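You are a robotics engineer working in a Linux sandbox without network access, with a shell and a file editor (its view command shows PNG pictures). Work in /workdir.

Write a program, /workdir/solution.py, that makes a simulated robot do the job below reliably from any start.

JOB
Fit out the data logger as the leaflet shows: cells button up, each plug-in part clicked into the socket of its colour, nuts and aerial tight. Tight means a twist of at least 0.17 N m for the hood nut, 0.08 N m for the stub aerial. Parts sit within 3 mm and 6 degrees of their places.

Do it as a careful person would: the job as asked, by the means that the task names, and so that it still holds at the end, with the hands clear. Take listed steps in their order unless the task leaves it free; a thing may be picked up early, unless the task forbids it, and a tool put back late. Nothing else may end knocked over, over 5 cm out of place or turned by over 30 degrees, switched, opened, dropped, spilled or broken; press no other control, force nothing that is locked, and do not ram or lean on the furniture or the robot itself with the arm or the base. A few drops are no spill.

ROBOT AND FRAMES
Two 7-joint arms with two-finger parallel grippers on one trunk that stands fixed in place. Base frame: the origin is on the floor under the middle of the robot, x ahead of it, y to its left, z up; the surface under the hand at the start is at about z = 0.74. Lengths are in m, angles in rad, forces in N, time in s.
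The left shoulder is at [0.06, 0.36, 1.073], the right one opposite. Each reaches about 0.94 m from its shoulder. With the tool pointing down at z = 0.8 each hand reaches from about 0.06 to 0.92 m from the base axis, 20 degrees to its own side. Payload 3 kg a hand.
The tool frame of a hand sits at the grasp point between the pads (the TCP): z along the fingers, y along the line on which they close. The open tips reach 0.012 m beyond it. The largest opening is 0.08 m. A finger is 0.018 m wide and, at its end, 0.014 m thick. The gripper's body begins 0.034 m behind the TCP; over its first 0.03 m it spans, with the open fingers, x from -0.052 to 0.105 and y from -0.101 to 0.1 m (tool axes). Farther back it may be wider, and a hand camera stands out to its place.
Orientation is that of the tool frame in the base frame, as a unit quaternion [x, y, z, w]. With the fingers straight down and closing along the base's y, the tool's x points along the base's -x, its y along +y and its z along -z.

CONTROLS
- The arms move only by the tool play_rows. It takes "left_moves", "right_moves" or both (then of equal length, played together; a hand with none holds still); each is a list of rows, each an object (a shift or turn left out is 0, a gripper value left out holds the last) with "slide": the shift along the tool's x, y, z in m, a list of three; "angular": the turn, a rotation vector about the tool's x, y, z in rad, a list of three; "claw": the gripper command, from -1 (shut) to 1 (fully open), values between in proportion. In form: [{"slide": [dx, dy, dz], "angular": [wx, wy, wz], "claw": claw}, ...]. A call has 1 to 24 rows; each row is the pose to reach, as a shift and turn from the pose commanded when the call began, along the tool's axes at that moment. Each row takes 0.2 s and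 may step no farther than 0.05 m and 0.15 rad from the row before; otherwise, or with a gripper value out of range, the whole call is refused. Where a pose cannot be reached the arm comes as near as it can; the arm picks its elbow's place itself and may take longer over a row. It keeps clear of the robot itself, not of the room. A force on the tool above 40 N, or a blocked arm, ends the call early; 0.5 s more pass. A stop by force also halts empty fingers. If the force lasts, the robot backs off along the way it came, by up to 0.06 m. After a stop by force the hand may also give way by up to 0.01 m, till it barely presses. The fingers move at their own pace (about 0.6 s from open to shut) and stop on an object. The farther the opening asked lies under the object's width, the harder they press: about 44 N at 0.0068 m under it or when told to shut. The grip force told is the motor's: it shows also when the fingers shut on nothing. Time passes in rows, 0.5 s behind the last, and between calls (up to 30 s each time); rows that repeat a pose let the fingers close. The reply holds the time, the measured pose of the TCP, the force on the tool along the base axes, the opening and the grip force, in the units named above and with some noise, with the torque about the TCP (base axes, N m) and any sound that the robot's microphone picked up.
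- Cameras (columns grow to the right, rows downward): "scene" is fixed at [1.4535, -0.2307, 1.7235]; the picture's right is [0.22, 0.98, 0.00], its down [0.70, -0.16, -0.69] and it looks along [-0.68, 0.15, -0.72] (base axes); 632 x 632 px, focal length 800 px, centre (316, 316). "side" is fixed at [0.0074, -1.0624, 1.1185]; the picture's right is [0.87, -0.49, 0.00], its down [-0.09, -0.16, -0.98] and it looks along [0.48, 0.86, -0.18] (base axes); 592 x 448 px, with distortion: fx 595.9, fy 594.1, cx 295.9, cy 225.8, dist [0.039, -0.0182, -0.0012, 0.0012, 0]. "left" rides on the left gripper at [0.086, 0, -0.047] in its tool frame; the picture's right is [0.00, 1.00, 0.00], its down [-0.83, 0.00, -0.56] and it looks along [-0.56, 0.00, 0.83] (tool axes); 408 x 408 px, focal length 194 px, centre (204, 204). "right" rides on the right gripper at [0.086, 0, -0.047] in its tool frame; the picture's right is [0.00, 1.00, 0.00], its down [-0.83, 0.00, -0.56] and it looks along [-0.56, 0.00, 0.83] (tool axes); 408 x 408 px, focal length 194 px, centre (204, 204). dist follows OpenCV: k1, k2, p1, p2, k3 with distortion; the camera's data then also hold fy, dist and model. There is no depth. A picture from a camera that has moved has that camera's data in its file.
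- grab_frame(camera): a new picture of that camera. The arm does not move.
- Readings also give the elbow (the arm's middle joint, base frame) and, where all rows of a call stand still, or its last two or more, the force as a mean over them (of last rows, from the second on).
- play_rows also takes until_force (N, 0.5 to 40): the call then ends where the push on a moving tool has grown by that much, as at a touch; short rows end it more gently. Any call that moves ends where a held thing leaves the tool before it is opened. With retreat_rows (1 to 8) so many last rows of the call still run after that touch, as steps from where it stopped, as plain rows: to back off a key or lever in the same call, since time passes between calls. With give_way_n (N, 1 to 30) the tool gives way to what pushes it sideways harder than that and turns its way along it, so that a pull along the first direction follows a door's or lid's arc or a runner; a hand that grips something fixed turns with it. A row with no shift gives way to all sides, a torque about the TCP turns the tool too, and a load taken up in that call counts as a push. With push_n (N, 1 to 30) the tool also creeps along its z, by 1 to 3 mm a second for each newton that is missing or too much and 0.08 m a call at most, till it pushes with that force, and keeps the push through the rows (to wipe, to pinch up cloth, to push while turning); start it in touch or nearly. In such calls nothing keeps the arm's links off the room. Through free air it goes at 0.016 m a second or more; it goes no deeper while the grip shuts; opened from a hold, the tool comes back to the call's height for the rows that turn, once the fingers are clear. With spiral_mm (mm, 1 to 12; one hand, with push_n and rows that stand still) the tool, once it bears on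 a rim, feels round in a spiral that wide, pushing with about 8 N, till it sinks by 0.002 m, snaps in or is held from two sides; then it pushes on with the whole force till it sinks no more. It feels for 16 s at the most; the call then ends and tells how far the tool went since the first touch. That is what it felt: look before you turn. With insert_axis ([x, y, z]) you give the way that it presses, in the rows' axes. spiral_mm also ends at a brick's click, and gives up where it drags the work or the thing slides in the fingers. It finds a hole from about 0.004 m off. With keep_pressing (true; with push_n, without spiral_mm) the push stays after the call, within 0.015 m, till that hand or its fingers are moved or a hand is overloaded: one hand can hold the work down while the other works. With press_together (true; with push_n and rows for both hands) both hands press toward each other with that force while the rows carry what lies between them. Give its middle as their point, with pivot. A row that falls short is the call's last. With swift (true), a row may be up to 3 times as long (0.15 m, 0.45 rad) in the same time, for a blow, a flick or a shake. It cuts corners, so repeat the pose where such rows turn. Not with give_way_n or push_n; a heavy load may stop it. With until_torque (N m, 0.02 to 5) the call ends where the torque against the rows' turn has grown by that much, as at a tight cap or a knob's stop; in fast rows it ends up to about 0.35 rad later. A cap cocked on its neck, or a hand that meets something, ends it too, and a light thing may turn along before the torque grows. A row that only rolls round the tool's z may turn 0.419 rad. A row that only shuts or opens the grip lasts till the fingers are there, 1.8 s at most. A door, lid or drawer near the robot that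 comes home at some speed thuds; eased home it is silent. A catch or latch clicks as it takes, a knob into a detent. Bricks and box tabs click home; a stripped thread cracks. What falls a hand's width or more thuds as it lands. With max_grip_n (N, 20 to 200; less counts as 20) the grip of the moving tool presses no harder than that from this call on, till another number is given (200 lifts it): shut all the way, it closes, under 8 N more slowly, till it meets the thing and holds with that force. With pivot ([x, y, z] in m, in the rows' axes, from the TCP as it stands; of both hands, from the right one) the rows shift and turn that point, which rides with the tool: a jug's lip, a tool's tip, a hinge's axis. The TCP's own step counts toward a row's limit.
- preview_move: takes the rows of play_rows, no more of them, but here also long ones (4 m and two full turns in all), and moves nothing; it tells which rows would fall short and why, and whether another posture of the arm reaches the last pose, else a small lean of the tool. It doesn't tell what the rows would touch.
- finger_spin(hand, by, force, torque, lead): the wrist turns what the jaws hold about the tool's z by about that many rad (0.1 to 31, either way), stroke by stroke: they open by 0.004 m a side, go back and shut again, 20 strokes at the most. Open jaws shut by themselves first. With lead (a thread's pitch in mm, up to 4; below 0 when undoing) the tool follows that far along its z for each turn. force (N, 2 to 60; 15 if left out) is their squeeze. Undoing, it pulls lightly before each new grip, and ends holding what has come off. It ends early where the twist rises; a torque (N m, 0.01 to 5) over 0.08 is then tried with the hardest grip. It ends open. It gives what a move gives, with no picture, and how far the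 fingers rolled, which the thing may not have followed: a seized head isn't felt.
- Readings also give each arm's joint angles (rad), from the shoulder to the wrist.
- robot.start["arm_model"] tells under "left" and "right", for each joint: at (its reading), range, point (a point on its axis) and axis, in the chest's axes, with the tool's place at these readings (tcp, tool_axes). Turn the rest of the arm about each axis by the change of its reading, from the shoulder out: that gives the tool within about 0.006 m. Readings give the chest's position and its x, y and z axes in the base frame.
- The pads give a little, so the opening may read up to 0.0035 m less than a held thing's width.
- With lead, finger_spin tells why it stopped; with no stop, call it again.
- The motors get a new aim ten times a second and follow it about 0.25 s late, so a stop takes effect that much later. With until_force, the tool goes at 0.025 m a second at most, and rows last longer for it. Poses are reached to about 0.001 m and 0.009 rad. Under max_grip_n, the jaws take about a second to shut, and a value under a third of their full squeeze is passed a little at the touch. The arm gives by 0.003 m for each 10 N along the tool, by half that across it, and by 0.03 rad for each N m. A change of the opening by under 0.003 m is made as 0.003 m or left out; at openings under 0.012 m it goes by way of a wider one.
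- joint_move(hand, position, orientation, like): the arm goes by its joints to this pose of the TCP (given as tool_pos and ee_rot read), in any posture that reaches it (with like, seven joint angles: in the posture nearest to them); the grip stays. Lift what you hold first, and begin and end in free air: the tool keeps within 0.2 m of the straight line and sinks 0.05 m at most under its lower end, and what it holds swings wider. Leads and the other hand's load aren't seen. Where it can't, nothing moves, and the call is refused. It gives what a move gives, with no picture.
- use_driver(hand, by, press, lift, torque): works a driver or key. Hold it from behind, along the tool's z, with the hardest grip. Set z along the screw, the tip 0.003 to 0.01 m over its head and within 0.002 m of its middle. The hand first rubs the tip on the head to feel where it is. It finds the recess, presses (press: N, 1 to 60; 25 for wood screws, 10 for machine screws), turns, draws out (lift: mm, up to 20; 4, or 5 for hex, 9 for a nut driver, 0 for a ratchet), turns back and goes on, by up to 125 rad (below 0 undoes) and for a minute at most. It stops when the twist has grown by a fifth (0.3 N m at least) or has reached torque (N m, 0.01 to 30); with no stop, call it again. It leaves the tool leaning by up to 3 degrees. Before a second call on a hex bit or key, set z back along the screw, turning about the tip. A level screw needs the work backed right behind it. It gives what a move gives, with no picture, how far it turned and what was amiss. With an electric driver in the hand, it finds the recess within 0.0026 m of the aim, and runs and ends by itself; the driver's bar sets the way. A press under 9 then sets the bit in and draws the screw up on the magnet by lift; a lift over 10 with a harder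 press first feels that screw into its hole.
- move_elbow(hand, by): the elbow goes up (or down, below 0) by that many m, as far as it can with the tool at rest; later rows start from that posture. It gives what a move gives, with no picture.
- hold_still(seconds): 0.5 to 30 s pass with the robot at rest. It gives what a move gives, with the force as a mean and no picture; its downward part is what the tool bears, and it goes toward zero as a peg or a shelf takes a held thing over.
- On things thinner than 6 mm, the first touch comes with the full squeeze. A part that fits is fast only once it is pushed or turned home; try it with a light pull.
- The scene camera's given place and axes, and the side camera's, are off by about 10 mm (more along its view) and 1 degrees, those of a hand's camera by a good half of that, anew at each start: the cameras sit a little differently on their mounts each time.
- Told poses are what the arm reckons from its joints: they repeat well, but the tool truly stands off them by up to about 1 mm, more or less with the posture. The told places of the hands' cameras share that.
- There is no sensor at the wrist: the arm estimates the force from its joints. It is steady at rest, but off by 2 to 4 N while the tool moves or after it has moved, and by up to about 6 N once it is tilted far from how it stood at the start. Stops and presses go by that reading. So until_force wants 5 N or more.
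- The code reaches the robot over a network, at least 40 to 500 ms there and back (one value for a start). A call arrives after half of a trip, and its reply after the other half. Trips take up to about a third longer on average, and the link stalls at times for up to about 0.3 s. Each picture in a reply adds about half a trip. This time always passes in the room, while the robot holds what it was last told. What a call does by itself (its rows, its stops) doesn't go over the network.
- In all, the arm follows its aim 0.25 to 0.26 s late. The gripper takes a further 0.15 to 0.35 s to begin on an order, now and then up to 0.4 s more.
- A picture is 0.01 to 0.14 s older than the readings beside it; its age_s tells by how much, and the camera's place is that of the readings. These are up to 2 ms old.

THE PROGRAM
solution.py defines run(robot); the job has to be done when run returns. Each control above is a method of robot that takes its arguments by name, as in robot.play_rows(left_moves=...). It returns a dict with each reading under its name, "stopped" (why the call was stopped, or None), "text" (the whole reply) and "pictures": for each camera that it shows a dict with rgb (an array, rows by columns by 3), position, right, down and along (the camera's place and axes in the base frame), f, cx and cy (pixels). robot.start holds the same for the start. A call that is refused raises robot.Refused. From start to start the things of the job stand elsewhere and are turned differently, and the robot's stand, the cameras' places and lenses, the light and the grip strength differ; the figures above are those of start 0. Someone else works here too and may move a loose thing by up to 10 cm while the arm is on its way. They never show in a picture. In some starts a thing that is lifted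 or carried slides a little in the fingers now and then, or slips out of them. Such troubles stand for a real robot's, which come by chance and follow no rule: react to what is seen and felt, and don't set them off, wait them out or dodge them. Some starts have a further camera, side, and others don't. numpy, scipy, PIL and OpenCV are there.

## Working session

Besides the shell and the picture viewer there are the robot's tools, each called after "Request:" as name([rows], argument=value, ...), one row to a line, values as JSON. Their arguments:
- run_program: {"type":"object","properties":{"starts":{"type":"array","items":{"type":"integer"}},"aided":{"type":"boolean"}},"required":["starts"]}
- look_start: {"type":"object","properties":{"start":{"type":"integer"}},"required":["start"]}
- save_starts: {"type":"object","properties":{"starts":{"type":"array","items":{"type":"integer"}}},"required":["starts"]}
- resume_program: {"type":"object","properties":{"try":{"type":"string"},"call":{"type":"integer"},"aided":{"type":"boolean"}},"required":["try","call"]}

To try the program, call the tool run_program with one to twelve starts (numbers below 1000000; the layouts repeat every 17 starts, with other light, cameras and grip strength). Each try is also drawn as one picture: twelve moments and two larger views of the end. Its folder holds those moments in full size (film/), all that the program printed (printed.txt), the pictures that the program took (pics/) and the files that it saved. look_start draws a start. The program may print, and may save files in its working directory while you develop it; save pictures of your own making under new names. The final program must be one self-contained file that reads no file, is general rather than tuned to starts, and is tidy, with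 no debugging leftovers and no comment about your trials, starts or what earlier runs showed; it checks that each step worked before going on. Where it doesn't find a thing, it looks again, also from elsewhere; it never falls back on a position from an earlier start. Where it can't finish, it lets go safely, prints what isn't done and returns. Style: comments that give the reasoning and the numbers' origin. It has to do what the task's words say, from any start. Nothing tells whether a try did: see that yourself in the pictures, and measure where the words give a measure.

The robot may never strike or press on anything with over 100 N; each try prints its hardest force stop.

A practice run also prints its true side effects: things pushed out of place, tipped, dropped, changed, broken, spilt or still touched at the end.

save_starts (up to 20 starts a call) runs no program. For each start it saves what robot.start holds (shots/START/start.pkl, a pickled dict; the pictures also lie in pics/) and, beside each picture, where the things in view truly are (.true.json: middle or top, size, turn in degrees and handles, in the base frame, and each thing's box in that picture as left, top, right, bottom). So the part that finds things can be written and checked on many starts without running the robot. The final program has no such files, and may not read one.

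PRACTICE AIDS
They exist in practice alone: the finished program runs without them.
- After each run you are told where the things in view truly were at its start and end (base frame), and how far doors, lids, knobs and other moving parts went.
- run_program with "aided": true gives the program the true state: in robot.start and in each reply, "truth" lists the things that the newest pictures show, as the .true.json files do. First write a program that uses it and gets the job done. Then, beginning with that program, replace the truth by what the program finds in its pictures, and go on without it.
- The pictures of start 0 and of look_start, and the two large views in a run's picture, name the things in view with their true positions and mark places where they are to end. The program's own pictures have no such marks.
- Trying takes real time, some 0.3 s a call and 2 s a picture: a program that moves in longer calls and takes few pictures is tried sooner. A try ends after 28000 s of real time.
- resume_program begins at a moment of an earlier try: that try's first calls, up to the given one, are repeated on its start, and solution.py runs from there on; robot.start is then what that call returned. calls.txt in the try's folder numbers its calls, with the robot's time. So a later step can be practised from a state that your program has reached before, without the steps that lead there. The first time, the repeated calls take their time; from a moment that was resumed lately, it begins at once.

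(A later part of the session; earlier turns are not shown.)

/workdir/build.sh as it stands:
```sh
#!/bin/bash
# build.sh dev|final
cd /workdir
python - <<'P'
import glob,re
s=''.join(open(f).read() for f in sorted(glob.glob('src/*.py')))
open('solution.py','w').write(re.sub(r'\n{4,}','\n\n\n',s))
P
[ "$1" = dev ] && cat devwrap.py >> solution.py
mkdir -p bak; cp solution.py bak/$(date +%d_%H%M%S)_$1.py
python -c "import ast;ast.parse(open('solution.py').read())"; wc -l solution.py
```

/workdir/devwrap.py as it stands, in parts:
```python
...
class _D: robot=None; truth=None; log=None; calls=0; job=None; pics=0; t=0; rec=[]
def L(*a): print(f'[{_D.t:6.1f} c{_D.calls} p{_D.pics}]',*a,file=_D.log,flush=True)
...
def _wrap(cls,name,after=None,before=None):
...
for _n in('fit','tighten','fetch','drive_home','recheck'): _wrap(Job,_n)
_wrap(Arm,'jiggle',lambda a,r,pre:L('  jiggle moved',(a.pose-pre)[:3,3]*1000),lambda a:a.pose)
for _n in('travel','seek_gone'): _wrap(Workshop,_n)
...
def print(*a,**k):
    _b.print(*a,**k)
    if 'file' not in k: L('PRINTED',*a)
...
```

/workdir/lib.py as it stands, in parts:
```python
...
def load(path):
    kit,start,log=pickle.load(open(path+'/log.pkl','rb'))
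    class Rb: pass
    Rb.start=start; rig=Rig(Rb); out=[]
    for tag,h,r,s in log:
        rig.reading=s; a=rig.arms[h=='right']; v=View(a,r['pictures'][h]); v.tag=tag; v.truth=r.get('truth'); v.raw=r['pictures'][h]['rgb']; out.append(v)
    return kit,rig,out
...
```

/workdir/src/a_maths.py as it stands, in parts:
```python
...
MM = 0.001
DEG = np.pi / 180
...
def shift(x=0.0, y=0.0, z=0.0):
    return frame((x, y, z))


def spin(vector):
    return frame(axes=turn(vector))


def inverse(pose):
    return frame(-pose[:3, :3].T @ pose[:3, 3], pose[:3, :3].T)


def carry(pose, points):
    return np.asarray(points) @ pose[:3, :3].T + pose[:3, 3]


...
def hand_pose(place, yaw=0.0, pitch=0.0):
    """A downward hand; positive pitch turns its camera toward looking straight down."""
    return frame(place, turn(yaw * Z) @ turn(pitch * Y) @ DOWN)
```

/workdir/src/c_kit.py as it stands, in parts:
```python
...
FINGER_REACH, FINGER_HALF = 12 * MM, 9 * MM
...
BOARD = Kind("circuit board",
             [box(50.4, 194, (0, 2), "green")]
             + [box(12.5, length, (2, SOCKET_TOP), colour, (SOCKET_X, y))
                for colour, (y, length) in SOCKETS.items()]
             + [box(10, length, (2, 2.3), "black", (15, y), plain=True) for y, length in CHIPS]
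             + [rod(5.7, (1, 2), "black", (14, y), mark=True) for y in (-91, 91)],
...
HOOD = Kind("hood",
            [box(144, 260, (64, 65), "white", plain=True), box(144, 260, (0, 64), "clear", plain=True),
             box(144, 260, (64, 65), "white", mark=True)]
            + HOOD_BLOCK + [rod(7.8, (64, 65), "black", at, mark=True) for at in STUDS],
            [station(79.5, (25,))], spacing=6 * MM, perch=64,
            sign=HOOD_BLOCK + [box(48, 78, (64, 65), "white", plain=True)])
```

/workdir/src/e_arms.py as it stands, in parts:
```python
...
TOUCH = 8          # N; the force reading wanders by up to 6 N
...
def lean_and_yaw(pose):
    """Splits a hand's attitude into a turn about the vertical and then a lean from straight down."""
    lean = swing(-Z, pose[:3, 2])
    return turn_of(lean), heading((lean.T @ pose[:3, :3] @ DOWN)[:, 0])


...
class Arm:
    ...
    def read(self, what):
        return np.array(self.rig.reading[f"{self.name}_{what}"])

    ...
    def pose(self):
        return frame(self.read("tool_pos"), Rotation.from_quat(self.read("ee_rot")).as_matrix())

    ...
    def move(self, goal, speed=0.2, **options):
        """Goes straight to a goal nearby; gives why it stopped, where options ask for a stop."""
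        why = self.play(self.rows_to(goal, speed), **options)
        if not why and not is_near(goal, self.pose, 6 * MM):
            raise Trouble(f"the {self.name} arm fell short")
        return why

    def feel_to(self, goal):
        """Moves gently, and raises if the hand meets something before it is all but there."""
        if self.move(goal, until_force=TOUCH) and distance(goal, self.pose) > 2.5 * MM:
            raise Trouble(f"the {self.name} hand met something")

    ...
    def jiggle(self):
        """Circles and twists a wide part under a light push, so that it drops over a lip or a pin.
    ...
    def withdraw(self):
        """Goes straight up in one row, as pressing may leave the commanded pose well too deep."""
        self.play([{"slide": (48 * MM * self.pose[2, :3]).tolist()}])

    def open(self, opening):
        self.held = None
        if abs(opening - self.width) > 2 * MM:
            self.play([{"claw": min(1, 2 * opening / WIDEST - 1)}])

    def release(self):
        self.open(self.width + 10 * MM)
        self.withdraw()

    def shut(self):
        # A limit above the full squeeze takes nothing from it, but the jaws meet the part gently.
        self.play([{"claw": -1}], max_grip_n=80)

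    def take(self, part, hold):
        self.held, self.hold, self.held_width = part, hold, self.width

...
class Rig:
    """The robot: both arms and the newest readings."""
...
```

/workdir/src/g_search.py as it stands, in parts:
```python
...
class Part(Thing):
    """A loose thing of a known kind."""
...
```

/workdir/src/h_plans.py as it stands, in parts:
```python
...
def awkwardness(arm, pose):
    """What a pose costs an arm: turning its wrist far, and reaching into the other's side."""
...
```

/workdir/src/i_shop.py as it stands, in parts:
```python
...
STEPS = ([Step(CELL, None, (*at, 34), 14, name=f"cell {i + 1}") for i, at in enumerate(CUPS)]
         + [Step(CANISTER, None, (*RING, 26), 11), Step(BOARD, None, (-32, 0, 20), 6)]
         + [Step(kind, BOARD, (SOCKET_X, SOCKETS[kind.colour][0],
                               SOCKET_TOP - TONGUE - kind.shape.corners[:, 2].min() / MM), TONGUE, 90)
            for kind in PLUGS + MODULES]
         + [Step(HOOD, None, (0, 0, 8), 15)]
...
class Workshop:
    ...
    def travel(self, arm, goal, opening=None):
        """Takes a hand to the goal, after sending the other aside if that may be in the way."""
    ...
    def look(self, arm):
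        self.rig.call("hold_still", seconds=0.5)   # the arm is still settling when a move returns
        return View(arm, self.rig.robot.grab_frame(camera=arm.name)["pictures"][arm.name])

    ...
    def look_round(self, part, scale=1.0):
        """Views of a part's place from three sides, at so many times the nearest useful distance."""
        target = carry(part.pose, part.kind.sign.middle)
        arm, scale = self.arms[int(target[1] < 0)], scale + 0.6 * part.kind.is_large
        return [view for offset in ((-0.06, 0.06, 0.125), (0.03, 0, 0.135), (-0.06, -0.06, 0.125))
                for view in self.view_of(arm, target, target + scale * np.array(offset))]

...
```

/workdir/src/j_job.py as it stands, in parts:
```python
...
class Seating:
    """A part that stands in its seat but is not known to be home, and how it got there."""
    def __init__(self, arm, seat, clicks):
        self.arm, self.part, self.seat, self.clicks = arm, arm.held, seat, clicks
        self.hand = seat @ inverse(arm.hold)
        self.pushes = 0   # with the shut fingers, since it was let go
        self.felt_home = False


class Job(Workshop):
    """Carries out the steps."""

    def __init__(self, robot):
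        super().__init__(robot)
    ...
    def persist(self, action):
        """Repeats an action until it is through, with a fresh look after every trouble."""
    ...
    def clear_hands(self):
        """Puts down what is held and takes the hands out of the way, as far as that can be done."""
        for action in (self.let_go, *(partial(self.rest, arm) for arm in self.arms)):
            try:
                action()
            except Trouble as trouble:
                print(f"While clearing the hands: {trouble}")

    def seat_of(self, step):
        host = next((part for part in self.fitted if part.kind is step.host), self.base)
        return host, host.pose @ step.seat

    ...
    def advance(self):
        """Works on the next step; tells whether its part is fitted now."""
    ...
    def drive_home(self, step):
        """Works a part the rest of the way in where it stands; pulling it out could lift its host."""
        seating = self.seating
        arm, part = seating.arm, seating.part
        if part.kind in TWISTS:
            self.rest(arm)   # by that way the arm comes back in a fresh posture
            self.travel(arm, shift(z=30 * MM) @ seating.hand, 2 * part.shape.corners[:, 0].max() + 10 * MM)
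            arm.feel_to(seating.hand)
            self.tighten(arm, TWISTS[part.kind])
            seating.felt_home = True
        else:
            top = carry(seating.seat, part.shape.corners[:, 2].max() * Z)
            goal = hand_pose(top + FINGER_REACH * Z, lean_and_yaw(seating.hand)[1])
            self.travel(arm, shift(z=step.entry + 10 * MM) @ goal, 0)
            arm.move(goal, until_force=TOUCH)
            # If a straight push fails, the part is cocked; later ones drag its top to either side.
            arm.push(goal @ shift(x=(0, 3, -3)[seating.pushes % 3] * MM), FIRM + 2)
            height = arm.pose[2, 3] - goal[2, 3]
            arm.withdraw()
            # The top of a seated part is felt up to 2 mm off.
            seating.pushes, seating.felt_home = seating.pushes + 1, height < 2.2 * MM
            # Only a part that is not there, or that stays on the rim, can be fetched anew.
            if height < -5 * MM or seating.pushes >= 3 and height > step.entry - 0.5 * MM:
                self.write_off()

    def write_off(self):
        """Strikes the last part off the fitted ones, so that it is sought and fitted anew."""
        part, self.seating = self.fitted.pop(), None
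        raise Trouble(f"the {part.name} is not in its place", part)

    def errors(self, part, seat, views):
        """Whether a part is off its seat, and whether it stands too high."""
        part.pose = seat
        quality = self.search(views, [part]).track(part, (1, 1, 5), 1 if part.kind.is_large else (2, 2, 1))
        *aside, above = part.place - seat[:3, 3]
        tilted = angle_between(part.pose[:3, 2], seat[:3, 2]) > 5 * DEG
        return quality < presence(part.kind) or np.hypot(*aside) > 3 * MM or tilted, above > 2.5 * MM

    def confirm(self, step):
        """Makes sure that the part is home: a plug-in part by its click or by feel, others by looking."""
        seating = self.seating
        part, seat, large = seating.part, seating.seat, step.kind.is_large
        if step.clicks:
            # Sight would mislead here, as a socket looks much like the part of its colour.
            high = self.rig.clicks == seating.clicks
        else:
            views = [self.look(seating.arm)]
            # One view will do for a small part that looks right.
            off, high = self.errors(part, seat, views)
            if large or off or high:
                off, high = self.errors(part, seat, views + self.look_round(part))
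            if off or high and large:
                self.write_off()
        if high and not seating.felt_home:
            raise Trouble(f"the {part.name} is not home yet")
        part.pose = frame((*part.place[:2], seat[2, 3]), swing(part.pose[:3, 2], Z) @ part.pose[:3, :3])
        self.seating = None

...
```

```bash
cd /workdir; python - <<'P'
s=open('src/j_job.py').read()
old='''            top = carry(seating.seat, part.shape.corners[:, 2].max() * Z)
            goal = hand_pose(top + FINGER_REACH * Z, lean_and_yaw(seating.hand)[1])
            self.travel(arm, shift(z=step.entry + 10 * MM) @ goal, 0)
'''
new='''            goal = seating.touching(part.shape.corners[:, 2].max() * Z)
            self.travel(arm, shift(z=step.entry + 10 * MM) @ goal, 0)
'''
assert old in s; s=s.replace(old,new)
old='''        self.felt_home = False

'''
new='''        self.felt_home = False

    def touching(self, point):
        """The hand's pose with its fingertips on a point of the part, if that is home."""
        return hand_pose(carry(self.seat, point) + FINGER_REACH * Z, lean_and_yaw(self.hand)[1])

'''
assert s.count(old)==1; s=s.replace(old,new)
old='''    def confirm(self, step):
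'''
new='''    def hood_hangs(self):
        """Whether one edge of the hood hangs on the base's 4 mm lip, as felt at two opposite corners.

        It then leans by a degree only, which is too little to be seen for sure.
        """
        arm, heights = self.seating.arm, []
        back = inverse(self.seating.seat) @ self.kit
        for sign in (1, -1):
            goal = self.seating.touching(back[:3, :3] @ (55 * sign, 105 * sign * arm.side, 65) * MM)
            self.travel(arm, shift(z=12 * MM) @ goal, 0)
            arm.move(shift(z=-8 * MM) @ goal, speed=0.008, until_force=TOUCH)
            heights.append(arm.pose[2, 3] - goal[2, 3])
            arm.withdraw()
        return np.ptp(heights) > 1.8 * MM

    def confirm(self, step):
'''
assert s.count(old)==1; s=s.replace(old,new)
old='''            if off or high and large:
'''
new='''            if off or high and large or part.kind is HOOD and self.hood_hangs():
'''
assert s.count(old)==1; s=s.replace(old,new)
open('src/j_job.py','w').write(s)
d=open('devwrap.py').read()
d=d.replace("_wrap(Arm,'jiggle',","_wrap(Job,'hood_hangs',lambda s,r,pre:L('  hood hangs',r))\n_wrap(Arm,'jiggle',")
open('devwrap.py','w').write(d)
P
python chk.py; ./build.sh dev; cp v/resume145.pkl resume.pkl
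cat > hook.py <<'P'
left=j.arms[0]; step=STEPS[13]
def truth(tag):
    j.look(left); L('  TRUTH',tag,[(t['centre'],t['tilt']) for t in _D.truth if 'logger hood'==t['name']])
def corners():
    out=[]
    for x,y in ((55,105),(-55,-105),(-55,105),(55,-105),(55,105),(-55,-105)):
        goal=hand_pose(carry(j.kit,np.array([x,y,73])*MM)+FINGER_REACH*Z,-90*DEG)
        j.travel(left,shift(z=12*MM)@goal,0); left.move(shift(z=-8*MM)@goal,speed=0.008,until_force=TOUCH)
        out.append((left.pose[2,3]-goal[2,3])*1000); left.withdraw()
    L('  CORNERS',np.array(out))
hood=Part(HOOD,j.seat_of(step)[1]); seat=hood.pose
left.take(hood,inverse(left.pose)@seat); L('hand',left.pose[:3,3]*1000,lean_and_yaw(left.pose)[1]/DEG)
hood.step=step; j.seating,left.held=Seating(left,seat,0),None; j.fitted.append(hood)
left.release(); truth('released'); corners(); truth('touched')
first=[True]
def act():
    if first:
        first.pop(); j.confirm(step); return True
    return j.advance()
j.persist(act)
truth('end'); corners()
j.clear_hands()
P
python - <<'P'
from lib import *
start=pickle.load(open('/workdir/shots/145/start.pkl','rb'))
class Rb: pass
Rb.start=start; rig=Rig(Rb)
for bx in(.61,.66,.71):
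  for by in(-.06,-.01,.04,.09):
    print(bx,by,[[round(awkwardness(a,hand_pose((bx+.055*s,by+.105*s*a.side,z),yaw*DEG)),1) for s in(1,-1) for z in(.835,.9)] for a in rig.arms for yaw in(-90*a.side,)])
P
grep -h "calibrate right" runs/0*/log.txt | sed 's/.*\] \[//' | awk '{printf "%.2f %.2f\n",$1/1000,$2/1000}' | sort | uniq -c
```

```text
undefined set()
attrs? set()
once []
long 0
2477 solution.py
0.61 -0.06 [[np.float64(0.1), np.float64(0.1), np.float64(0.7), np.float64(0.7)], [np.float64(0.1), np.float64(0.1), np.float64(0.1), np.float64(0.1)]]
0.61 -0.01 [[np.float64(0.1), np.float64(0.1), np.float64(0.5), np.float64(0.5)], [np.float64(0.1), np.float64(0.1), np.float64(0.3), np.float64(0.3)]]
0.61 0.04 [[np.float64(0.1), np.float64(0.1), np.float64(0.2), np.float64(0.2)], [np.float64(0.1), np.float64(0.1), np.float64(0.6), np.float64(0.6)]]
0.61 0.09 [[np.float64(0.1), np.float64(0.1), np.float64(0.1), np.float64(0.1)], [np.float64(0.1), np.float64(0.1), np.float64(0.9), np.float64(0.9)]]
0.66 -0.06 [[np.float64(0.1), np.float64(0.1), np.float64(0.8), np.float64(0.8)], [np.float64(0.1), np.float64(0.1), np.float64(0.1), np.float64(0.1)]]
0.66 -0.01 [[np.float64(0.1), np.float64(0.1), np.float64(0.5), np.float64(0.5)], [np.float64(0.1), np.float64(0.1), np.float64(0.3), np.float64(0.3)]]
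0.66 0.04 [[np.float64(0.1), np.float64(0.1), np.float64(0.2), np.float64(0.2)], [np.float64(0.1), np.float64(0.1), np.float64(0.6), np.float64(0.6)]]
0.66 0.09 [[np.float64(0.1), np.float64(0.1), np.float64(0.1), np.float64(0.1)], [np.float64(0.1), np.float64(0.1), np.float64(1.0), np.float64(1.0)]]
0.71 -0.06 [[np.float64(0.1), np.float64(0.1), np.float64(1.0), np.float64(1.0)], [np.float64(0.1), np.float64(0.1), np.float64(0.1), np.float64(0.1)]]
0.71 -0.01 [[np.float64(0.1), np.float64(0.1), np.float64(0.5), np.float64(0.5)], [np.float64(0.1), np.float64(0.1), np.float64(0.3), np.float64(0.3)]]
0.71 0.04 [[np.float64(0.1), np.float64(0.1), np.float64(0.2), np.float64(0.2)], [np.float64(0.1), np.float64(0.1), np.float64(0.7), np.float64(0.7)]]
0.71 0.09 [[np.float64(0.1), np.float64(0.1), np.float64(0.1), np.float64(0.1)], [np.float64(0.2), np.float64(0.2), inf, inf]]
      5 0.61 -0.01
      4 0.61 -0.06
      7 0.61 0.04
     16 0.61 0.09
      7 0.66 -0.01
     11 0.66 0.09
      5 0.71 0.04
```

Request:
resume_program(try="030_start145", call=684, aided=true)

```text
start 145: the program ran to its end; ended at 1505 s after 217 calls; force stops 0; side effects: none; picture: runs/032_start145/film.png
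truly, at the start (base frame, m): lithium cell middle [0.765, -0.125, 0.775], turned -90.0 degrees; lithium cell middle [0.765, -0.18, 0.775], turned -90.0 degrees; lithium cell middle [0.82, -0.237, 0.765], turned -91.0 degrees; lithium cell middle [0.777, -0.316, 0.775], turned 152.0 degrees; desiccant canister middle [0.727, -0.344, 0.75], turned 176.0 degrees; circuit board middle [0.757, 0.04, 0.768], turned -90.0 degrees; logger hood middle [0.639, 0.365, 0.797], turned -179.0 degrees; terminal plug middle [0.604, -0.385, 0.746], turned -100.0 degrees; terminal plug middle [0.567, -0.135, 0.756], turned 26.0 degrees; terminal plug middle [0.5, -0.147, 0.756], turned -132.0 degrees; terminal plug middle [0.408, -0.218, 0.746], turned 19.0 degrees; blade fuse middle [0.489, -0.218, 0.756], turned 89.0 degrees; memory module middle [0.511, -0.341, 0.749], turned 156.0 degrees; radio module middle [0.669, -0.148, 0.756], turned 67.0 degrees; hood nut middle [0.667, -0.211, 0.76], turned -96.0 degrees; hood nut middle [0.737, -0.229, 0.76], turned -71.0 degrees
truly, at the end (base frame, m): lithium cell middle [0.646, 0.079, 0.784], turned -76.0 degrees; lithium cell middle [0.647, 0.119, 0.784], turned -42.0 degrees; lithium cell middle [0.646, 0.0, 0.784], turned -68.0 degrees; lithium cell middle [0.646, 0.04, 0.784], turned 178.0 degrees; desiccant canister middle [0.646, -0.039, 0.776], turned -123.0 degrees; circuit board middle [0.578, 0.041, 0.776], turned -90.0 degrees; logger hood middle [0.611, 0.041, 0.805], turned 90.0 degrees; terminal plug middle [0.572, 0.113, 0.787], turned 90.0 degrees; terminal plug middle [0.572, 0.09, 0.786], turned 90.0 degrees; terminal plug middle [0.572, 0.067, 0.786], turned 89.0 degrees; terminal plug middle [0.572, 0.045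, 0.786], turned 90.0 degrees; blade fuse middle [0.571, 0.022, 0.785], turned 89.0 degrees; memory module middle [0.571, -0.002, 0.789], turned -92.0 degrees; radio module middle [0.571, -0.029, 0.791], turned 90.0 degrees; hood nut middle [0.667, -0.211, 0.76], turned -96.0 degrees; hood nut middle [0.737, -0.229, 0.76], turned -71.0 degrees
hood: the hood is not in its place
hood: the hood seems to have moved
```

```bash
cd /workdir; cut -c1-330 runs/032_start145/log.txt | sed 's/stopped in row.*got/STOP/'; sed -n 1,60p src/i_shop.py >/dev/null
```

```text
[1150.8 c1 p0] hand [611.1  41.6 841.6] -90.16208130496295
[1154.0 c5 p1]   TRUTH released [([0.611, 0.042, 0.809], 1)]
[1162.8 c9 p1]    call play_rows {'until_force': 8} -> STOP [] [665.4 146.3 836.2] F [-0.9, -1.8, 1.2] w 0.0
[1171.8 c14 p1]    call play_rows {'until_force': 8} -> STOP [] [555.8 -64.5 836.1] F [0.3, -0.2, 1.4] w 0.0
[1179.4 c18 p1]    call play_rows {'until_force': 8} -> STOP [] [555.3 146.1 836.2] F [0.3, -0.7, -0.1] w 0.0
[1188.1 c23 p1]    call play_rows {'until_force': 8} -> STOP [] [665.4 -64.1 836.3] F [0.0, -0.4, 1.2] w 0.0
[1196.5 c27 p1]    call play_rows {'until_force': 8} -> STOP [] [665.1 145.9 836.3] F [-0.2, -1.7, -0.2] w 0.0
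[1204.8 c32 p1]    call play_rows {'until_force': 8} -> STOP [] [555.  -63.7 836. ] F [-0.1, -1.8, 0.7] w 0.0
[1205.7 c33 p1]   CORNERS [0.3 0.4 0.4 0.4 0.4 0.3]
[1207.0 c35 p2]   TRUTH touched [([0.611, 0.041, 0.805], 0)]
[1208.5 c37 p3]    track hood moved [ 0.3 -2.9 -1.7 -0.4  0.4 -0.6] q 0.35  ERR [-0.2 -2.5 -1.7] tilt 1/0
[1220.9 c47 p6]    track hood moved [-1.2 -3.  -1.6 -0.3  0.2 -0.3] q 0.51  ERR [-1.9 -2.7 -1.5] tilt 0/0
[1220.9 c47 p6] TROUBLE in confirm : the hood is not in its place
[1220.9 c47 p6] PRINTED hood: the hood is not in its place
[1233.2 c56 p9]   found 1 of 2 in 3 views
[1233.2 c56 p9]   + hood [606.9  38.1 759. ] q 0.30 ERR [-4.  -3.   0.2] tilt 0/0
[1246.0 c65 p12]   inspect 3 hood [608.7  37.4 757.7] q 0.29 ERR [-2.1 -3.4 -1.1] tilt 0/0 moved 2.3
[1246.0 c65 p12]   found 0 of 1 in 3 views
[1290.3 c96 p22]   found 1 of 1 in 10 views
[1290.3 c96 p22]   + aerial [ 626.2 -291.4  759.9] q 0.43
[1290.3 c96 p22]   survey missing []
[1290.3 c96 p22] STEP hood cpu 13
[1308.5 c106 p25]   inspect 3 hood [612.8  39.4 758.3] q 0.31 ERR [ 1.6 -1.6 -0.5] tilt 0/0 moved 4.6
[1308.5 c106 p25]   pick hood right fit cost 0.2/0.0 yaw 90 lean 0 w 25/34 at [612.4  39.4 837.8]
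[1319.0 c111 p26]    track hood moved [-2.6  3.4  0.6  0.2 -0.1  0.2] q 0.40  ERR [-1.1  1.6  0.2] tilt 0/0
[1319.0 c111 p26] TROUBLE in pick : the hood seems to have moved
[1319.0 c111 p26] PRINTED hood: the hood seems to have moved
[1336.5 c122 p29]   found 1 of 1 in 3 views
[1336.5 c122 p29]   + hood [613.6  36.7 757.6] q 0.30 ERR [ 2.5 -4.3 -1.2] tilt 0/0
[1350.3 c131 p32]   inspect 3 hood [612.8  39.5 758. ] q 0.32 ERR [ 1.6 -1.6 -0.8] tilt 0/0 moved 2.9
[1350.3 c131 p32] STEP hood cpu 18
[1362.9 c140 p35]   inspect 3 hood [613.   39.6 758.4] q 0.30 ERR [ 1.7 -1.4 -0.4] tilt 0/0 moved 0.5
[1362.9 c140 p35]   pick hood right fit cost 0.2/0.0 yaw 90 lean 0 w 25/34 at [612.6  39.6 837.9]
[1373.3 c145 p36]    track hood moved [-2.4  3.   0.5  0.1 -0.1  0.2] q 0.40  ERR [-0.7  1.6  0.1] tilt 0/0
[1386.7 c154 p37]    track hood moved [ 1.9  0.2 -0.  -0.  -0.1 -0. ] q 0.30  ERR [-0.6  0.3  0.8] tilt 0/1
[1386.7 c154 p37]    track hood moved [ 1.4  0.1 -0.2 -0.  -0.5  0.2] q 0.30  ERR [-0.5  0.5  1. ] tilt 1/1
[1391.6 c156 p37]    call play_rows {'until_force': 8} -> STOP [] [610.7  42.6 840.9] F [1.3, 1.7, -2.9] w 0.0258
[1397.1 c157 p37]    call play_rows {'push_n': 10} -> None [] [610.5  42.9 838.3] F [-1.4, -2.3, 4.2] w 0.0258
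[1397.1 c157 p37]   jiggle moved [-0.2  0.3 -2.6]
[1397.1 c157 p37]   inserted True [ 0.3 -0.2 -0. ]
[1400.8 c161 p38]    track hood moved [ 0.6  2.  -0.2  0.2  0.3 -0.1] q 0.45  ERR [ 0.   1.9 -0.2] tilt 0/0
[1419.3 c172 p41]    track hood moved [ 0.7 -1.3 -0.1  0.3  0.5 -0.2] q 0.53  ERR [ 0.3 -1.4 -0. ] tilt 1/0
[1432.5 c177 p41]    call play_rows {'until_force': 8} -> STOP [] [665.8 -64.7 836.8] F [2.5, -0.7, 0.1] w 0.0
[1442.0 c182 p41]    call play_rows {'until_force': 8} -> STOP [] [554.6 146.9 836.7] F [0.9, -0.2, 1.1] w 0.0
[1442.9 c183 p41]   hood hangs False
[1442.9 c183 p41]   FITTED hood
[1444.1 c185 p42]   TRUTH end [([0.611, 0.041, 0.805], 0)]
[1458.6 c191 p42]    call play_rows {'until_force': 8} -> STOP [] [664.9 145.9 836.3] F [0.8, -0.2, -0.2] w 0.0
[1466.7 c196 p42]    call play_rows {'until_force': 8} -> STOP [] [555.4 -63.4 836.3] F [-0.9, -0.8, -0.4] w 0.0
[1473.5 c200 p42]    call play_rows {'until_force': 8} -> STOP [] [554.6 145.9 836.1] F [-0.9, 0.0, 0.1] w 0.0
[1482.2 c205 p42]    call play_rows {'until_force': 8} -> STOP [] [665.2 -64.2 836.2] F [-1.5, -1.3, 0.3] w 0.0
[1490.6 c209 p42]    call play_rows {'until_force': 8} -> STOP [] [665.2 146.  836.2] F [-2.3, 1.0, 4.8] w 0.0
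[1499.4 c214 p42]    call play_rows {'until_force': 8} -> STOP [] [555.7 -64.1 836.2] F [0.1, 0.0, 0.0] w 0.0
[1500.4 c215 p42]   CORNERS [0.4 0.6 0.3 0.3 0.3 0.5]
[1505.1 c217 p42] END cpu 22
```

```bash
cd /workdir; python - <<'P'
s=open('src/j_job.py').read()
old=s[s.index("    def hood_hangs(self):"):s.index("        if high and not seating.felt_home:")]
new='''    def press_corner(self, end):
        """Presses on the hood's corner at one end; gives how far above its seat that is then felt."""
        arm, seat = self.seating.arm, self.seating.seat
        # Of the two diagonals, this one has its nearer corner at the end that lies farther from the arm.
        corner = seat[:3, :3].T @ (55 * end, 105 * end * arm.side, 65) * MM
        goal = self.seating.touching(corner)
        self.travel(arm, shift(z=28 * MM) @ goal, 0)
        arm.move(shift(z=-10 * MM) @ goal, speed=0.008, until_force=15)
        height = arm.pose[2, 3] - goal[2, 3]
        arm.withdraw()
        return height

    def press_hood(self):
        """Presses the hood down at two opposite corners; tells whether it is home.

        An edge of it may hang on the base's lip, 4 mm up, and so slight a lean can't be seen for sure.
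        A seated hood is felt about 1 mm high, and level to half a millimetre.
        """
        for _ in range(2):   # it may have dropped only after the first corner was felt
            heights = [self.press_corner(end) for end in (1, -1)]
            if abs(np.mean(heights) - 1 * MM) < 2 * MM and np.ptp(heights) < 1.5 * MM:
                return True
        return False

    def confirm(self, step):
        """Makes sure that the part is home, by its click, by feel or by looking."""
        seating = self.seating
        part, seat = seating.part, seating.seat
        if step.clicks:
            # Sight would mislead here, as a socket looks much like the part of its colour.
            off, high = False, self.rig.clicks == seating.clicks
        elif part.kind is HOOD:
            off, high = not self.press_hood(), False
        else:
            views = [self.look(seating.arm)]
            # One view will do for a small part that looks right.
            off, high = self.errors(part, seat, views)
            if part.kind is BOARD or off or high:
                off, high = self.errors(part, seat, views + self.look_round(part))
        if off or high and part.kind is BOARD:
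            self.write_off()
'''
s=s.replace(old,new)
open('src/j_job.py','w').write(s)
d=open('devwrap.py').read()
d=d.replace("_wrap(Job,'hood_hangs',lambda s,r,pre:L('  hood hangs',r))","_wrap(Job,'press_corner',lambda s,r,pre,e:L('  hood corner',e,round(r*1000,1)))\n_wrap(Job,'press_hood',lambda s,r,pre:L('  hood home',r))")
open('devwrap.py','w').write(d)
P
python chk.py; ./build.sh dev
cat > hook.py <<'P'
left=j.arms[0]; step=STEPS[13]
def truth(tag):
    j.look(left); t=[t for t in _D.truth if 'logger hood'==t['name']]
    L('  TRUTH',tag,[(x['centre'],x['tilt']) for x in t]); return t[0]
hood=Part(HOOD,j.seat_of(step)[1]); seat=hood.pose
home=hand_pose((0.6107,0.0412,0.8378),-90*DEG)
left.take(hood,inverse(home)@seat)
hood.step=step; j.seating,left.held=Seating(left,seat,0),None; j.fitted.append(hood)
left.release(); truth('released'); j.press_hood(); truth('pressed')
for dx,dy,da in ((1.5,0,0),(-1.5,0,0),(0,1.5,0),(0,-1.5,0),(0,0,0.7),(0,0,-0.7),(1,1,0.4),(-1,1,-0.4),(1,-1,-0.4),(-1,-1,0.4),(0.8,0,0.3),(0,0.8,-0.3)):
    L('TRY',dx,dy,da)
    j.travel(left,shift(z=30*MM)@home,0.034); left.feel_to(home); left.shut()
    left.move(shift(z=8*MM)@home,speed=0.02)
    goal=shift(dx*MM,dy*MM)@home@spin(da*DEG*Z)
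    left.move(shift(z=8*MM)@goal,speed=0.02); left.move(shift(z=-1*MM)@goal,speed=0.012,until_force=TOUCH)
    L('  hand z',(left.pose[2,3]-home[2,3])*1000)
    left.release(); truth('released'); ok=j.press_hood(); t=truth('pressed')
    home[:3,3]=np.array(t['centre'])*(1,1,0)+(0,0,0.8378+t['centre'][2]-0.805) if not ok else home[:3,3]
    if not ok:
        j.travel(left,shift(z=30*MM)@home,0.034); left.feel_to(home); left.shut(); left.jiggle(); left.release(); ok=j.press_hood(); t=truth('jiggled')
        home[:3,3]=(0.6107,0.0412,0.8378)
j.clear_hands()
P
```

```text
undefined set()
attrs? set()
once []
long 0
2489 solution.py
```

Request:
resume_program(try="030_start145", call=684, aided=true)

```text
start 145: the program ran to its end; ended at 1675 s after 316 calls; force stops 0; side effects: none; picture: runs/033_start145/film.png
truly, at the start (base frame, m): lithium cell middle [0.765, -0.125, 0.775], turned -90.0 degrees; lithium cell middle [0.765, -0.18, 0.775], turned -90.0 degrees; lithium cell middle [0.82, -0.237, 0.765], turned -91.0 degrees; lithium cell middle [0.777, -0.316, 0.775], turned 152.0 degrees; desiccant canister middle [0.727, -0.344, 0.75], turned 176.0 degrees; circuit board middle [0.757, 0.04, 0.768], turned -90.0 degrees; logger hood middle [0.639, 0.365, 0.797], turned -179.0 degrees; terminal plug middle [0.604, -0.385, 0.746], turned -100.0 degrees; terminal plug middle [0.567, -0.135, 0.756], turned 26.0 degrees; terminal plug middle [0.5, -0.147, 0.756], turned -132.0 degrees; terminal plug middle [0.408, -0.218, 0.746], turned 19.0 degrees; blade fuse middle [0.489, -0.218, 0.756], turned 89.0 degrees; memory module middle [0.511, -0.341, 0.749], turned 156.0 degrees; radio module middle [0.669, -0.148, 0.756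], turned 67.0 degrees; hood nut middle [0.667, -0.211, 0.76], turned -96.0 degrees; hood nut middle [0.737, -0.229, 0.76], turned -71.0 degrees
truly, at the end (base frame, m): logger hood middle [0.611, 0.04, 0.805], turned 90.0 degrees; hood nut middle [0.667, -0.211, 0.76], turned -96.0 degrees; hood nut middle [0.737, -0.229, 0.76], turned -71.0 degrees; stub aerial middle [0.627, -0.291, 0.759], turned -97.0 degrees; wire brush middle [0.1, -0.63, 0.87], turned -180.0 degrees; orange t-shirt middle [0.632, 0.563, 0.784], its own corners (two of the hem, then the upper outer ends) [[0.624, 0.657, 0.744], [0.652, 0.553, 0.742], [0.503, 0.644, 0.752], [0.692, 0.632, 0.741]], the middle of its top edge [0.6, 0.453, 0.744], 12% lying open
```

```bash
cd /workdir; ls runs | tail -5; ls runs/033_start145; grep -E "TRY|TRUTH|hood corner|hood home|hand z|TROUBLE" runs/033_start145/log.txt | cut -c1-220 | head -120
```

```text
030_start145
030_start146
030_start147
032_start145
033_start145
calls.txt
film
film.png
log.txt
pics
printed.txt
rec.pkl
solution.py
[1154.0 c5 p1]   TRUTH released [([0.611, 0.042, 0.809], 1)]
[1164.8 c9 p1]   hood corner 1 0.2
[1175.0 c14 p1]   hood corner -1 0.4
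[1175.0 c14 p1]   hood home True
[1176.2 c16 p2]   TRUTH pressed [([0.611, 0.041, 0.805], 0)]
[1176.2 c16 p2] TRY 1.5 0 0
[1189.0 c25 p2]   hand z 4.7000000000000375
[1193.1 c29 p3]   TRUTH released [([0.611, 0.04, 0.809], 2)]
[1202.6 c33 p3]   hood corner 1 0.4
[1214.9 c38 p3]   hood corner -1 0.3
[1214.9 c38 p3]   hood home True
[1216.1 c40 p4]   TRUTH pressed [([0.61, 0.04, 0.805], 0)]
[1216.1 c40 p4] TRY -1.5 0 0
[1230.3 c49 p4]   hand z 2.5000000000000577
[1234.4 c53 p5]   TRUTH released [([0.61, 0.04, 0.805], 0)]
[1243.7 c57 p5]   hood corner 1 0.3
[1255.2 c62 p5]   hood corner -1 0.3
[1255.2 c62 p5]   hood home True
[1256.4 c64 p6]   TRUTH pressed [([0.61, 0.04, 0.805], 0)]
[1256.4 c64 p6] TRY 0 1.5 0
[1269.5 c73 p6]   hand z 0.39999999999995595
[1272.9 c77 p7]   TRUTH released [([0.611, 0.041, 0.805], 0)]
[1282.0 c81 p7]   hood corner 1 0.2
[1292.8 c86 p7]   hood corner -1 0.5
[1292.8 c86 p7]   hood home True
[1294.0 c88 p8]   TRUTH pressed [([0.611, 0.041, 0.805], 0)]
[1294.0 c88 p8] TRY 0 -1.5 0
[1309.2 c97 p8]   hand z -0.39999999999995595
[1312.6 c101 p9]   TRUTH released [([0.611, 0.039, 0.805], 0)]
[1322.0 c105 p9]   hood corner 1 0.5
[1332.4 c110 p9]   hood corner -1 0.2
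[1332.4 c110 p9]   hood home True
[1333.6 c112 p10]   TRUTH pressed [([0.611, 0.039, 0.805], 0)]
[1333.6 c112 p10] TRY 0 0 0.7
[1347.7 c121 p10]   hand z 0.39999999999995595
[1351.2 c125 p11]   TRUTH released [([0.611, 0.04, 0.805], 0)]
[1360.5 c129 p11]   hood corner 1 0.3
[1372.1 c134 p11]   hood corner -1 0.4
[1372.1 c134 p11]   hood home True
[1373.3 c136 p12]   TRUTH pressed [([0.611, 0.04, 0.805], 0)]
[1373.3 c136 p12] TRY 0 0 -0.7
[1386.1 c145 p12]   hand z 3.9000000000000146
[1389.5 c149 p13]   TRUTH released [([0.61, 0.04, 0.805], 0)]
[1399.1 c153 p13]   hood corner 1 0.1
[1410.8 c158 p13]   hood corner -1 0.2
[1410.8 c158 p13]   hood home True
[1412.0 c160 p14]   TRUTH pressed [([0.611, 0.04, 0.805], 0)]
[1412.0 c160 p14] TRY 1 1 0.4
[1426.1 c169 p14]   hand z 4.2999999999999705
[1429.5 c173 p15]   TRUTH released [([0.61, 0.04, 0.805], 0)]
[1440.1 c177 p15]   hood corner 1 0.3
[1451.8 c182 p15]   hood corner -1 0.5
[1451.8 c182 p15]   hood home True
[1453.0 c184 p16]   TRUTH pressed [([0.61, 0.04, 0.805], 0)]
[1453.0 c184 p16] TRY -1 1 -0.4
[1467.0 c193 p16]   hand z 3.0000000000000027
[1470.4 c197 p17]   TRUTH released [([0.611, 0.04, 0.805], 0)]
[1479.6 c201 p17]   hood corner 1 0.1
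[1489.6 c206 p17]   hood corner -1 0.4
[1489.6 c206 p17]   hood home True
[1490.8 c208 p18]   TRUTH pressed [([0.611, 0.04, 0.805], 0)]
[1490.8 c208 p18] TRY 1 -1 -0.4
[1503.5 c217 p18]   hand z 4.5000000000000595
[1506.7 c221 p19]   TRUTH released [([0.612, 0.039, 0.809], 0)]
[1515.5 c225 p19]   hood corner 1 3.7
[1527.3 c230 p19]   hood corner -1 0.3
[1537.5 c235 p19]   hood corner 1 0.2
[1549.1 c240 p19]   hood corner -1 0.3
[1549.1 c240 p19]   hood home True
[1550.3 c242 p20]   TRUTH pressed [([0.611, 0.04, 0.805], 0)]
[1550.3 c242 p20] TRY -1 -1 0.4
[1564.6 c251 p20]   hand z 4.1999999999999815
[1568.0 c255 p21]   TRUTH released [([0.61, 0.039, 0.809], 1)]
[1577.0 c259 p21]   hood corner 1 0.3
[1588.5 c264 p21]   hood corner -1 0.2
[1588.5 c264 p21]   hood home True
[1589.7 c266 p22]   TRUTH pressed [([0.611, 0.039, 0.805], 0)]
[1589.7 c266 p22] TRY 0.8 0 0.3
[1603.6 c275 p22]   hand z 2.7000000000000357
[1607.4 c279 p23]   TRUTH released [([0.611, 0.04, 0.805], 0)]
[1616.5 c283 p23]   hood corner 1 0.6
[1628.0 c288 p23]   hood corner -1 0.2
[1628.0 c288 p23]   hood home True
[1629.3 c290 p24]   TRUTH pressed [([0.612, 0.04, 0.805], 0)]
[1629.3 c290 p24] TRY 0 0.8 -0.3
[1644.0 c299 p24]   hand z 0.39999999999995595
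[1647.4 c303 p25]   TRUTH released [([0.611, 0.04, 0.805], 0)]
[1656.6 c307 p25]   hood corner 1 0.5
[1668.2 c312 p25]   hood corner -1 0.4
[1668.2 c312 p25]   hood home True
[1669.4 c314 p26]   TRUTH pressed [([0.611, 0.04, 0.805], 0)]
```

```bash
cd /workdir; cat hook.py; cat build.sh; wc -l src/*.py; grep -n "def press_corner" -A75 src/j_job.py
```

```text
left=j.arms[0]; step=STEPS[13]
def truth(tag):
    j.look(left); t=[t for t in _D.truth if 'logger hood'==t['name']]
    L('  TRUTH',tag,[(x['centre'],x['tilt']) for x in t]); return t[0]
hood=Part(HOOD,j.seat_of(step)[1]); seat=hood.pose
home=hand_pose((0.6107,0.0412,0.8378),-90*DEG)
left.take(hood,inverse(home)@seat)
hood.step=step; j.seating,left.held=Seating(left,seat,0),None; j.fitted.append(hood)
left.release(); truth('released'); j.press_hood(); truth('pressed')
for dx,dy,da in ((1.5,0,0),(-1.5,0,0),(0,1.5,0),(0,-1.5,0),(0,0,0.7),(0,0,-0.7),(1,1,0.4),(-1,1,-0.4),(1,-1,-0.4),(-1,-1,0.4),(0.8,0,0.3),(0,0.8,-0.3)):
    L('TRY',dx,dy,da)
    j.travel(left,shift(z=30*MM)@home,0.034); left.feel_to(home); left.shut()
    left.move(shift(z=8*MM)@home,speed=0.02)
    goal=shift(dx*MM,dy*MM)@home@spin(da*DEG*Z)
    left.move(shift(z=8*MM)@goal,speed=0.02); left.move(shift(z=-1*MM)@goal,speed=0.012,until_force=TOUCH)
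    L('  hand z',(left.pose[2,3]-home[2,3])*1000)
    left.release(); truth('released'); ok=j.press_hood(); t=truth('pressed')
    home[:3,3]=np.array(t['centre'])*(1,1,0)+(0,0,0.8378+t['centre'][2]-0.805) if not ok else home[:3,3]
    if not ok:
        j.travel(left,shift(z=30*MM)@home,0.034); left.feel_to(home); left.shut(); left.jiggle(); left.release(); ok=j.press_hood(); t=truth('jiggled')
        home[:3,3]=(0.6107,0.0412,0.8378)
j.clear_hands()
#!/bin/bash
# build.sh dev|final
cd /workdir
python - <<'P'
import glob,re
s=''.join(open(f).read() for f in sorted(glob.glob('src/*.py')))
open('solution.py','w').write(re.sub(r'\n{4,}','\n\n\n',s))
P
[ "$1" = dev ] && cat devwrap.py >> solution.py
mkdir -p bak; cp solution.py bak/$(date +%d_%H%M%S)_$1.py
python -c "import ast;ast.parse(open('solution.py').read())"; wc -l solution.py
   107 src/a_maths.py
   181 src/b_solids.py
   161 src/c_kit.py
   178 src/d_vision.py
   243 src/e_arms.py
    54 src/f_calib.py
   390 src/g_search.py
   308 src/h_plans.py
   281 src/i_shop.py
   450 src/j_job.py
  2353 total
383:    def press_corner(self, end):
384-        """Presses on the hood's corner at one end; gives how far above its seat that is then felt."""
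385-        arm, seat = self.seating.arm, self.seating.seat
386-        # Of the two diagonals, this one has its nearer corner at the end that lies farther from the arm.
387-        corner = seat[:3, :3].T @ (55 * end, 105 * end * arm.side, 65) * MM
388-        goal = self.seating.touching(corner)
389-        self.travel(arm, shift(z=28 * MM) @ goal, 0)
390-        arm.move(shift(z=-10 * MM) @ goal, speed=0.008, until_force=15)
391-        height = arm.pose[2, 3] - goal[2, 3]
392-        arm.withdraw()
393-        return height
394-
395-    def press_hood(self):
396-        """Presses the hood down at two opposite corners; tells whether it is home.
397-
398-        An edge of it may hang on the base's lip, 4 mm up, and so slight a lean can't be seen for sure.
399-        A seated hood is felt about 1 mm high, and level to half a millimetre.
400-        """
401-        for _ in range(2):   # it may have dropped only after the first corner was felt
402-            heights = [self.press_corner(end) for end in (1, -1)]
403-            if abs(np.mean(heights) - 1 * MM) < 2 * MM and np.ptp(heights) < 1.5 * MM:
404-                return True
405-        return False
406-
407-    def confirm(self, step):
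408-        """Makes sure that the part is home, by its click, by feel or by looking."""
409-        seating = self.seating
410-        part, seat = seating.part, seating.seat
411-        if step.clicks:
412-            # Sight would mislead here, as a socket looks much like the part of its colour.
413-            off, high = False, self.rig.clicks == seating.clicks
414-        elif part.kind is HOOD:
415-            off, high = not self.press_hood(), False
416-        else:
417-            views = [self.look(seating.arm)]
418-            # One view will do for a small part that looks right.
419-            off, high = self.errors(part, seat, views)
420-            if part.kind is BOARD or off or high:
421-                off, high = self.errors(part, seat, views + self.look_round(part))
422-        if off or high and part.kind is BOARD:
423-            self.write_off()
424-        if high and not seating.felt_home:
425-            raise Trouble(f"the {part.name} is not home yet")
426-        part.pose = frame((*part.place[:2], seat[2, 3]), swing(part.pose[:3, 2], Z) @ part.pose[:3, :3])
427-        self.seating = None
428-
429-    def recheck(self):
430-        """Makes sure that the parts which merely stand in their seats still do."""
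431-        covered = any(part.kind is HOOD for part in self.fitted)
432-        for part in [part for part in self.fitted if part.kind in (CELL, CANISTER) and not covered]:
433-            seat = part.pose
434-            off, _ = self.errors(part, seat, self.look_round(part))
435-            part.pose = seat
436-            if off:
437-                self.fitted.remove(part)
438-                raise Trouble(f"the {part.name} has been knocked out of its seat", part)
439-        self.jolted = False
440-
441-
442-def run(robot):
443-    job = Job(robot)
444-    try:
445-        job.run()
446-    except Trouble as trouble:
447-        print(f"Giving up, as {trouble}. Not done: {', '.join(step.name for step in job.todo)}.")
448-    finally:
449-        if job.base:
450-            job.clear_hands()
```

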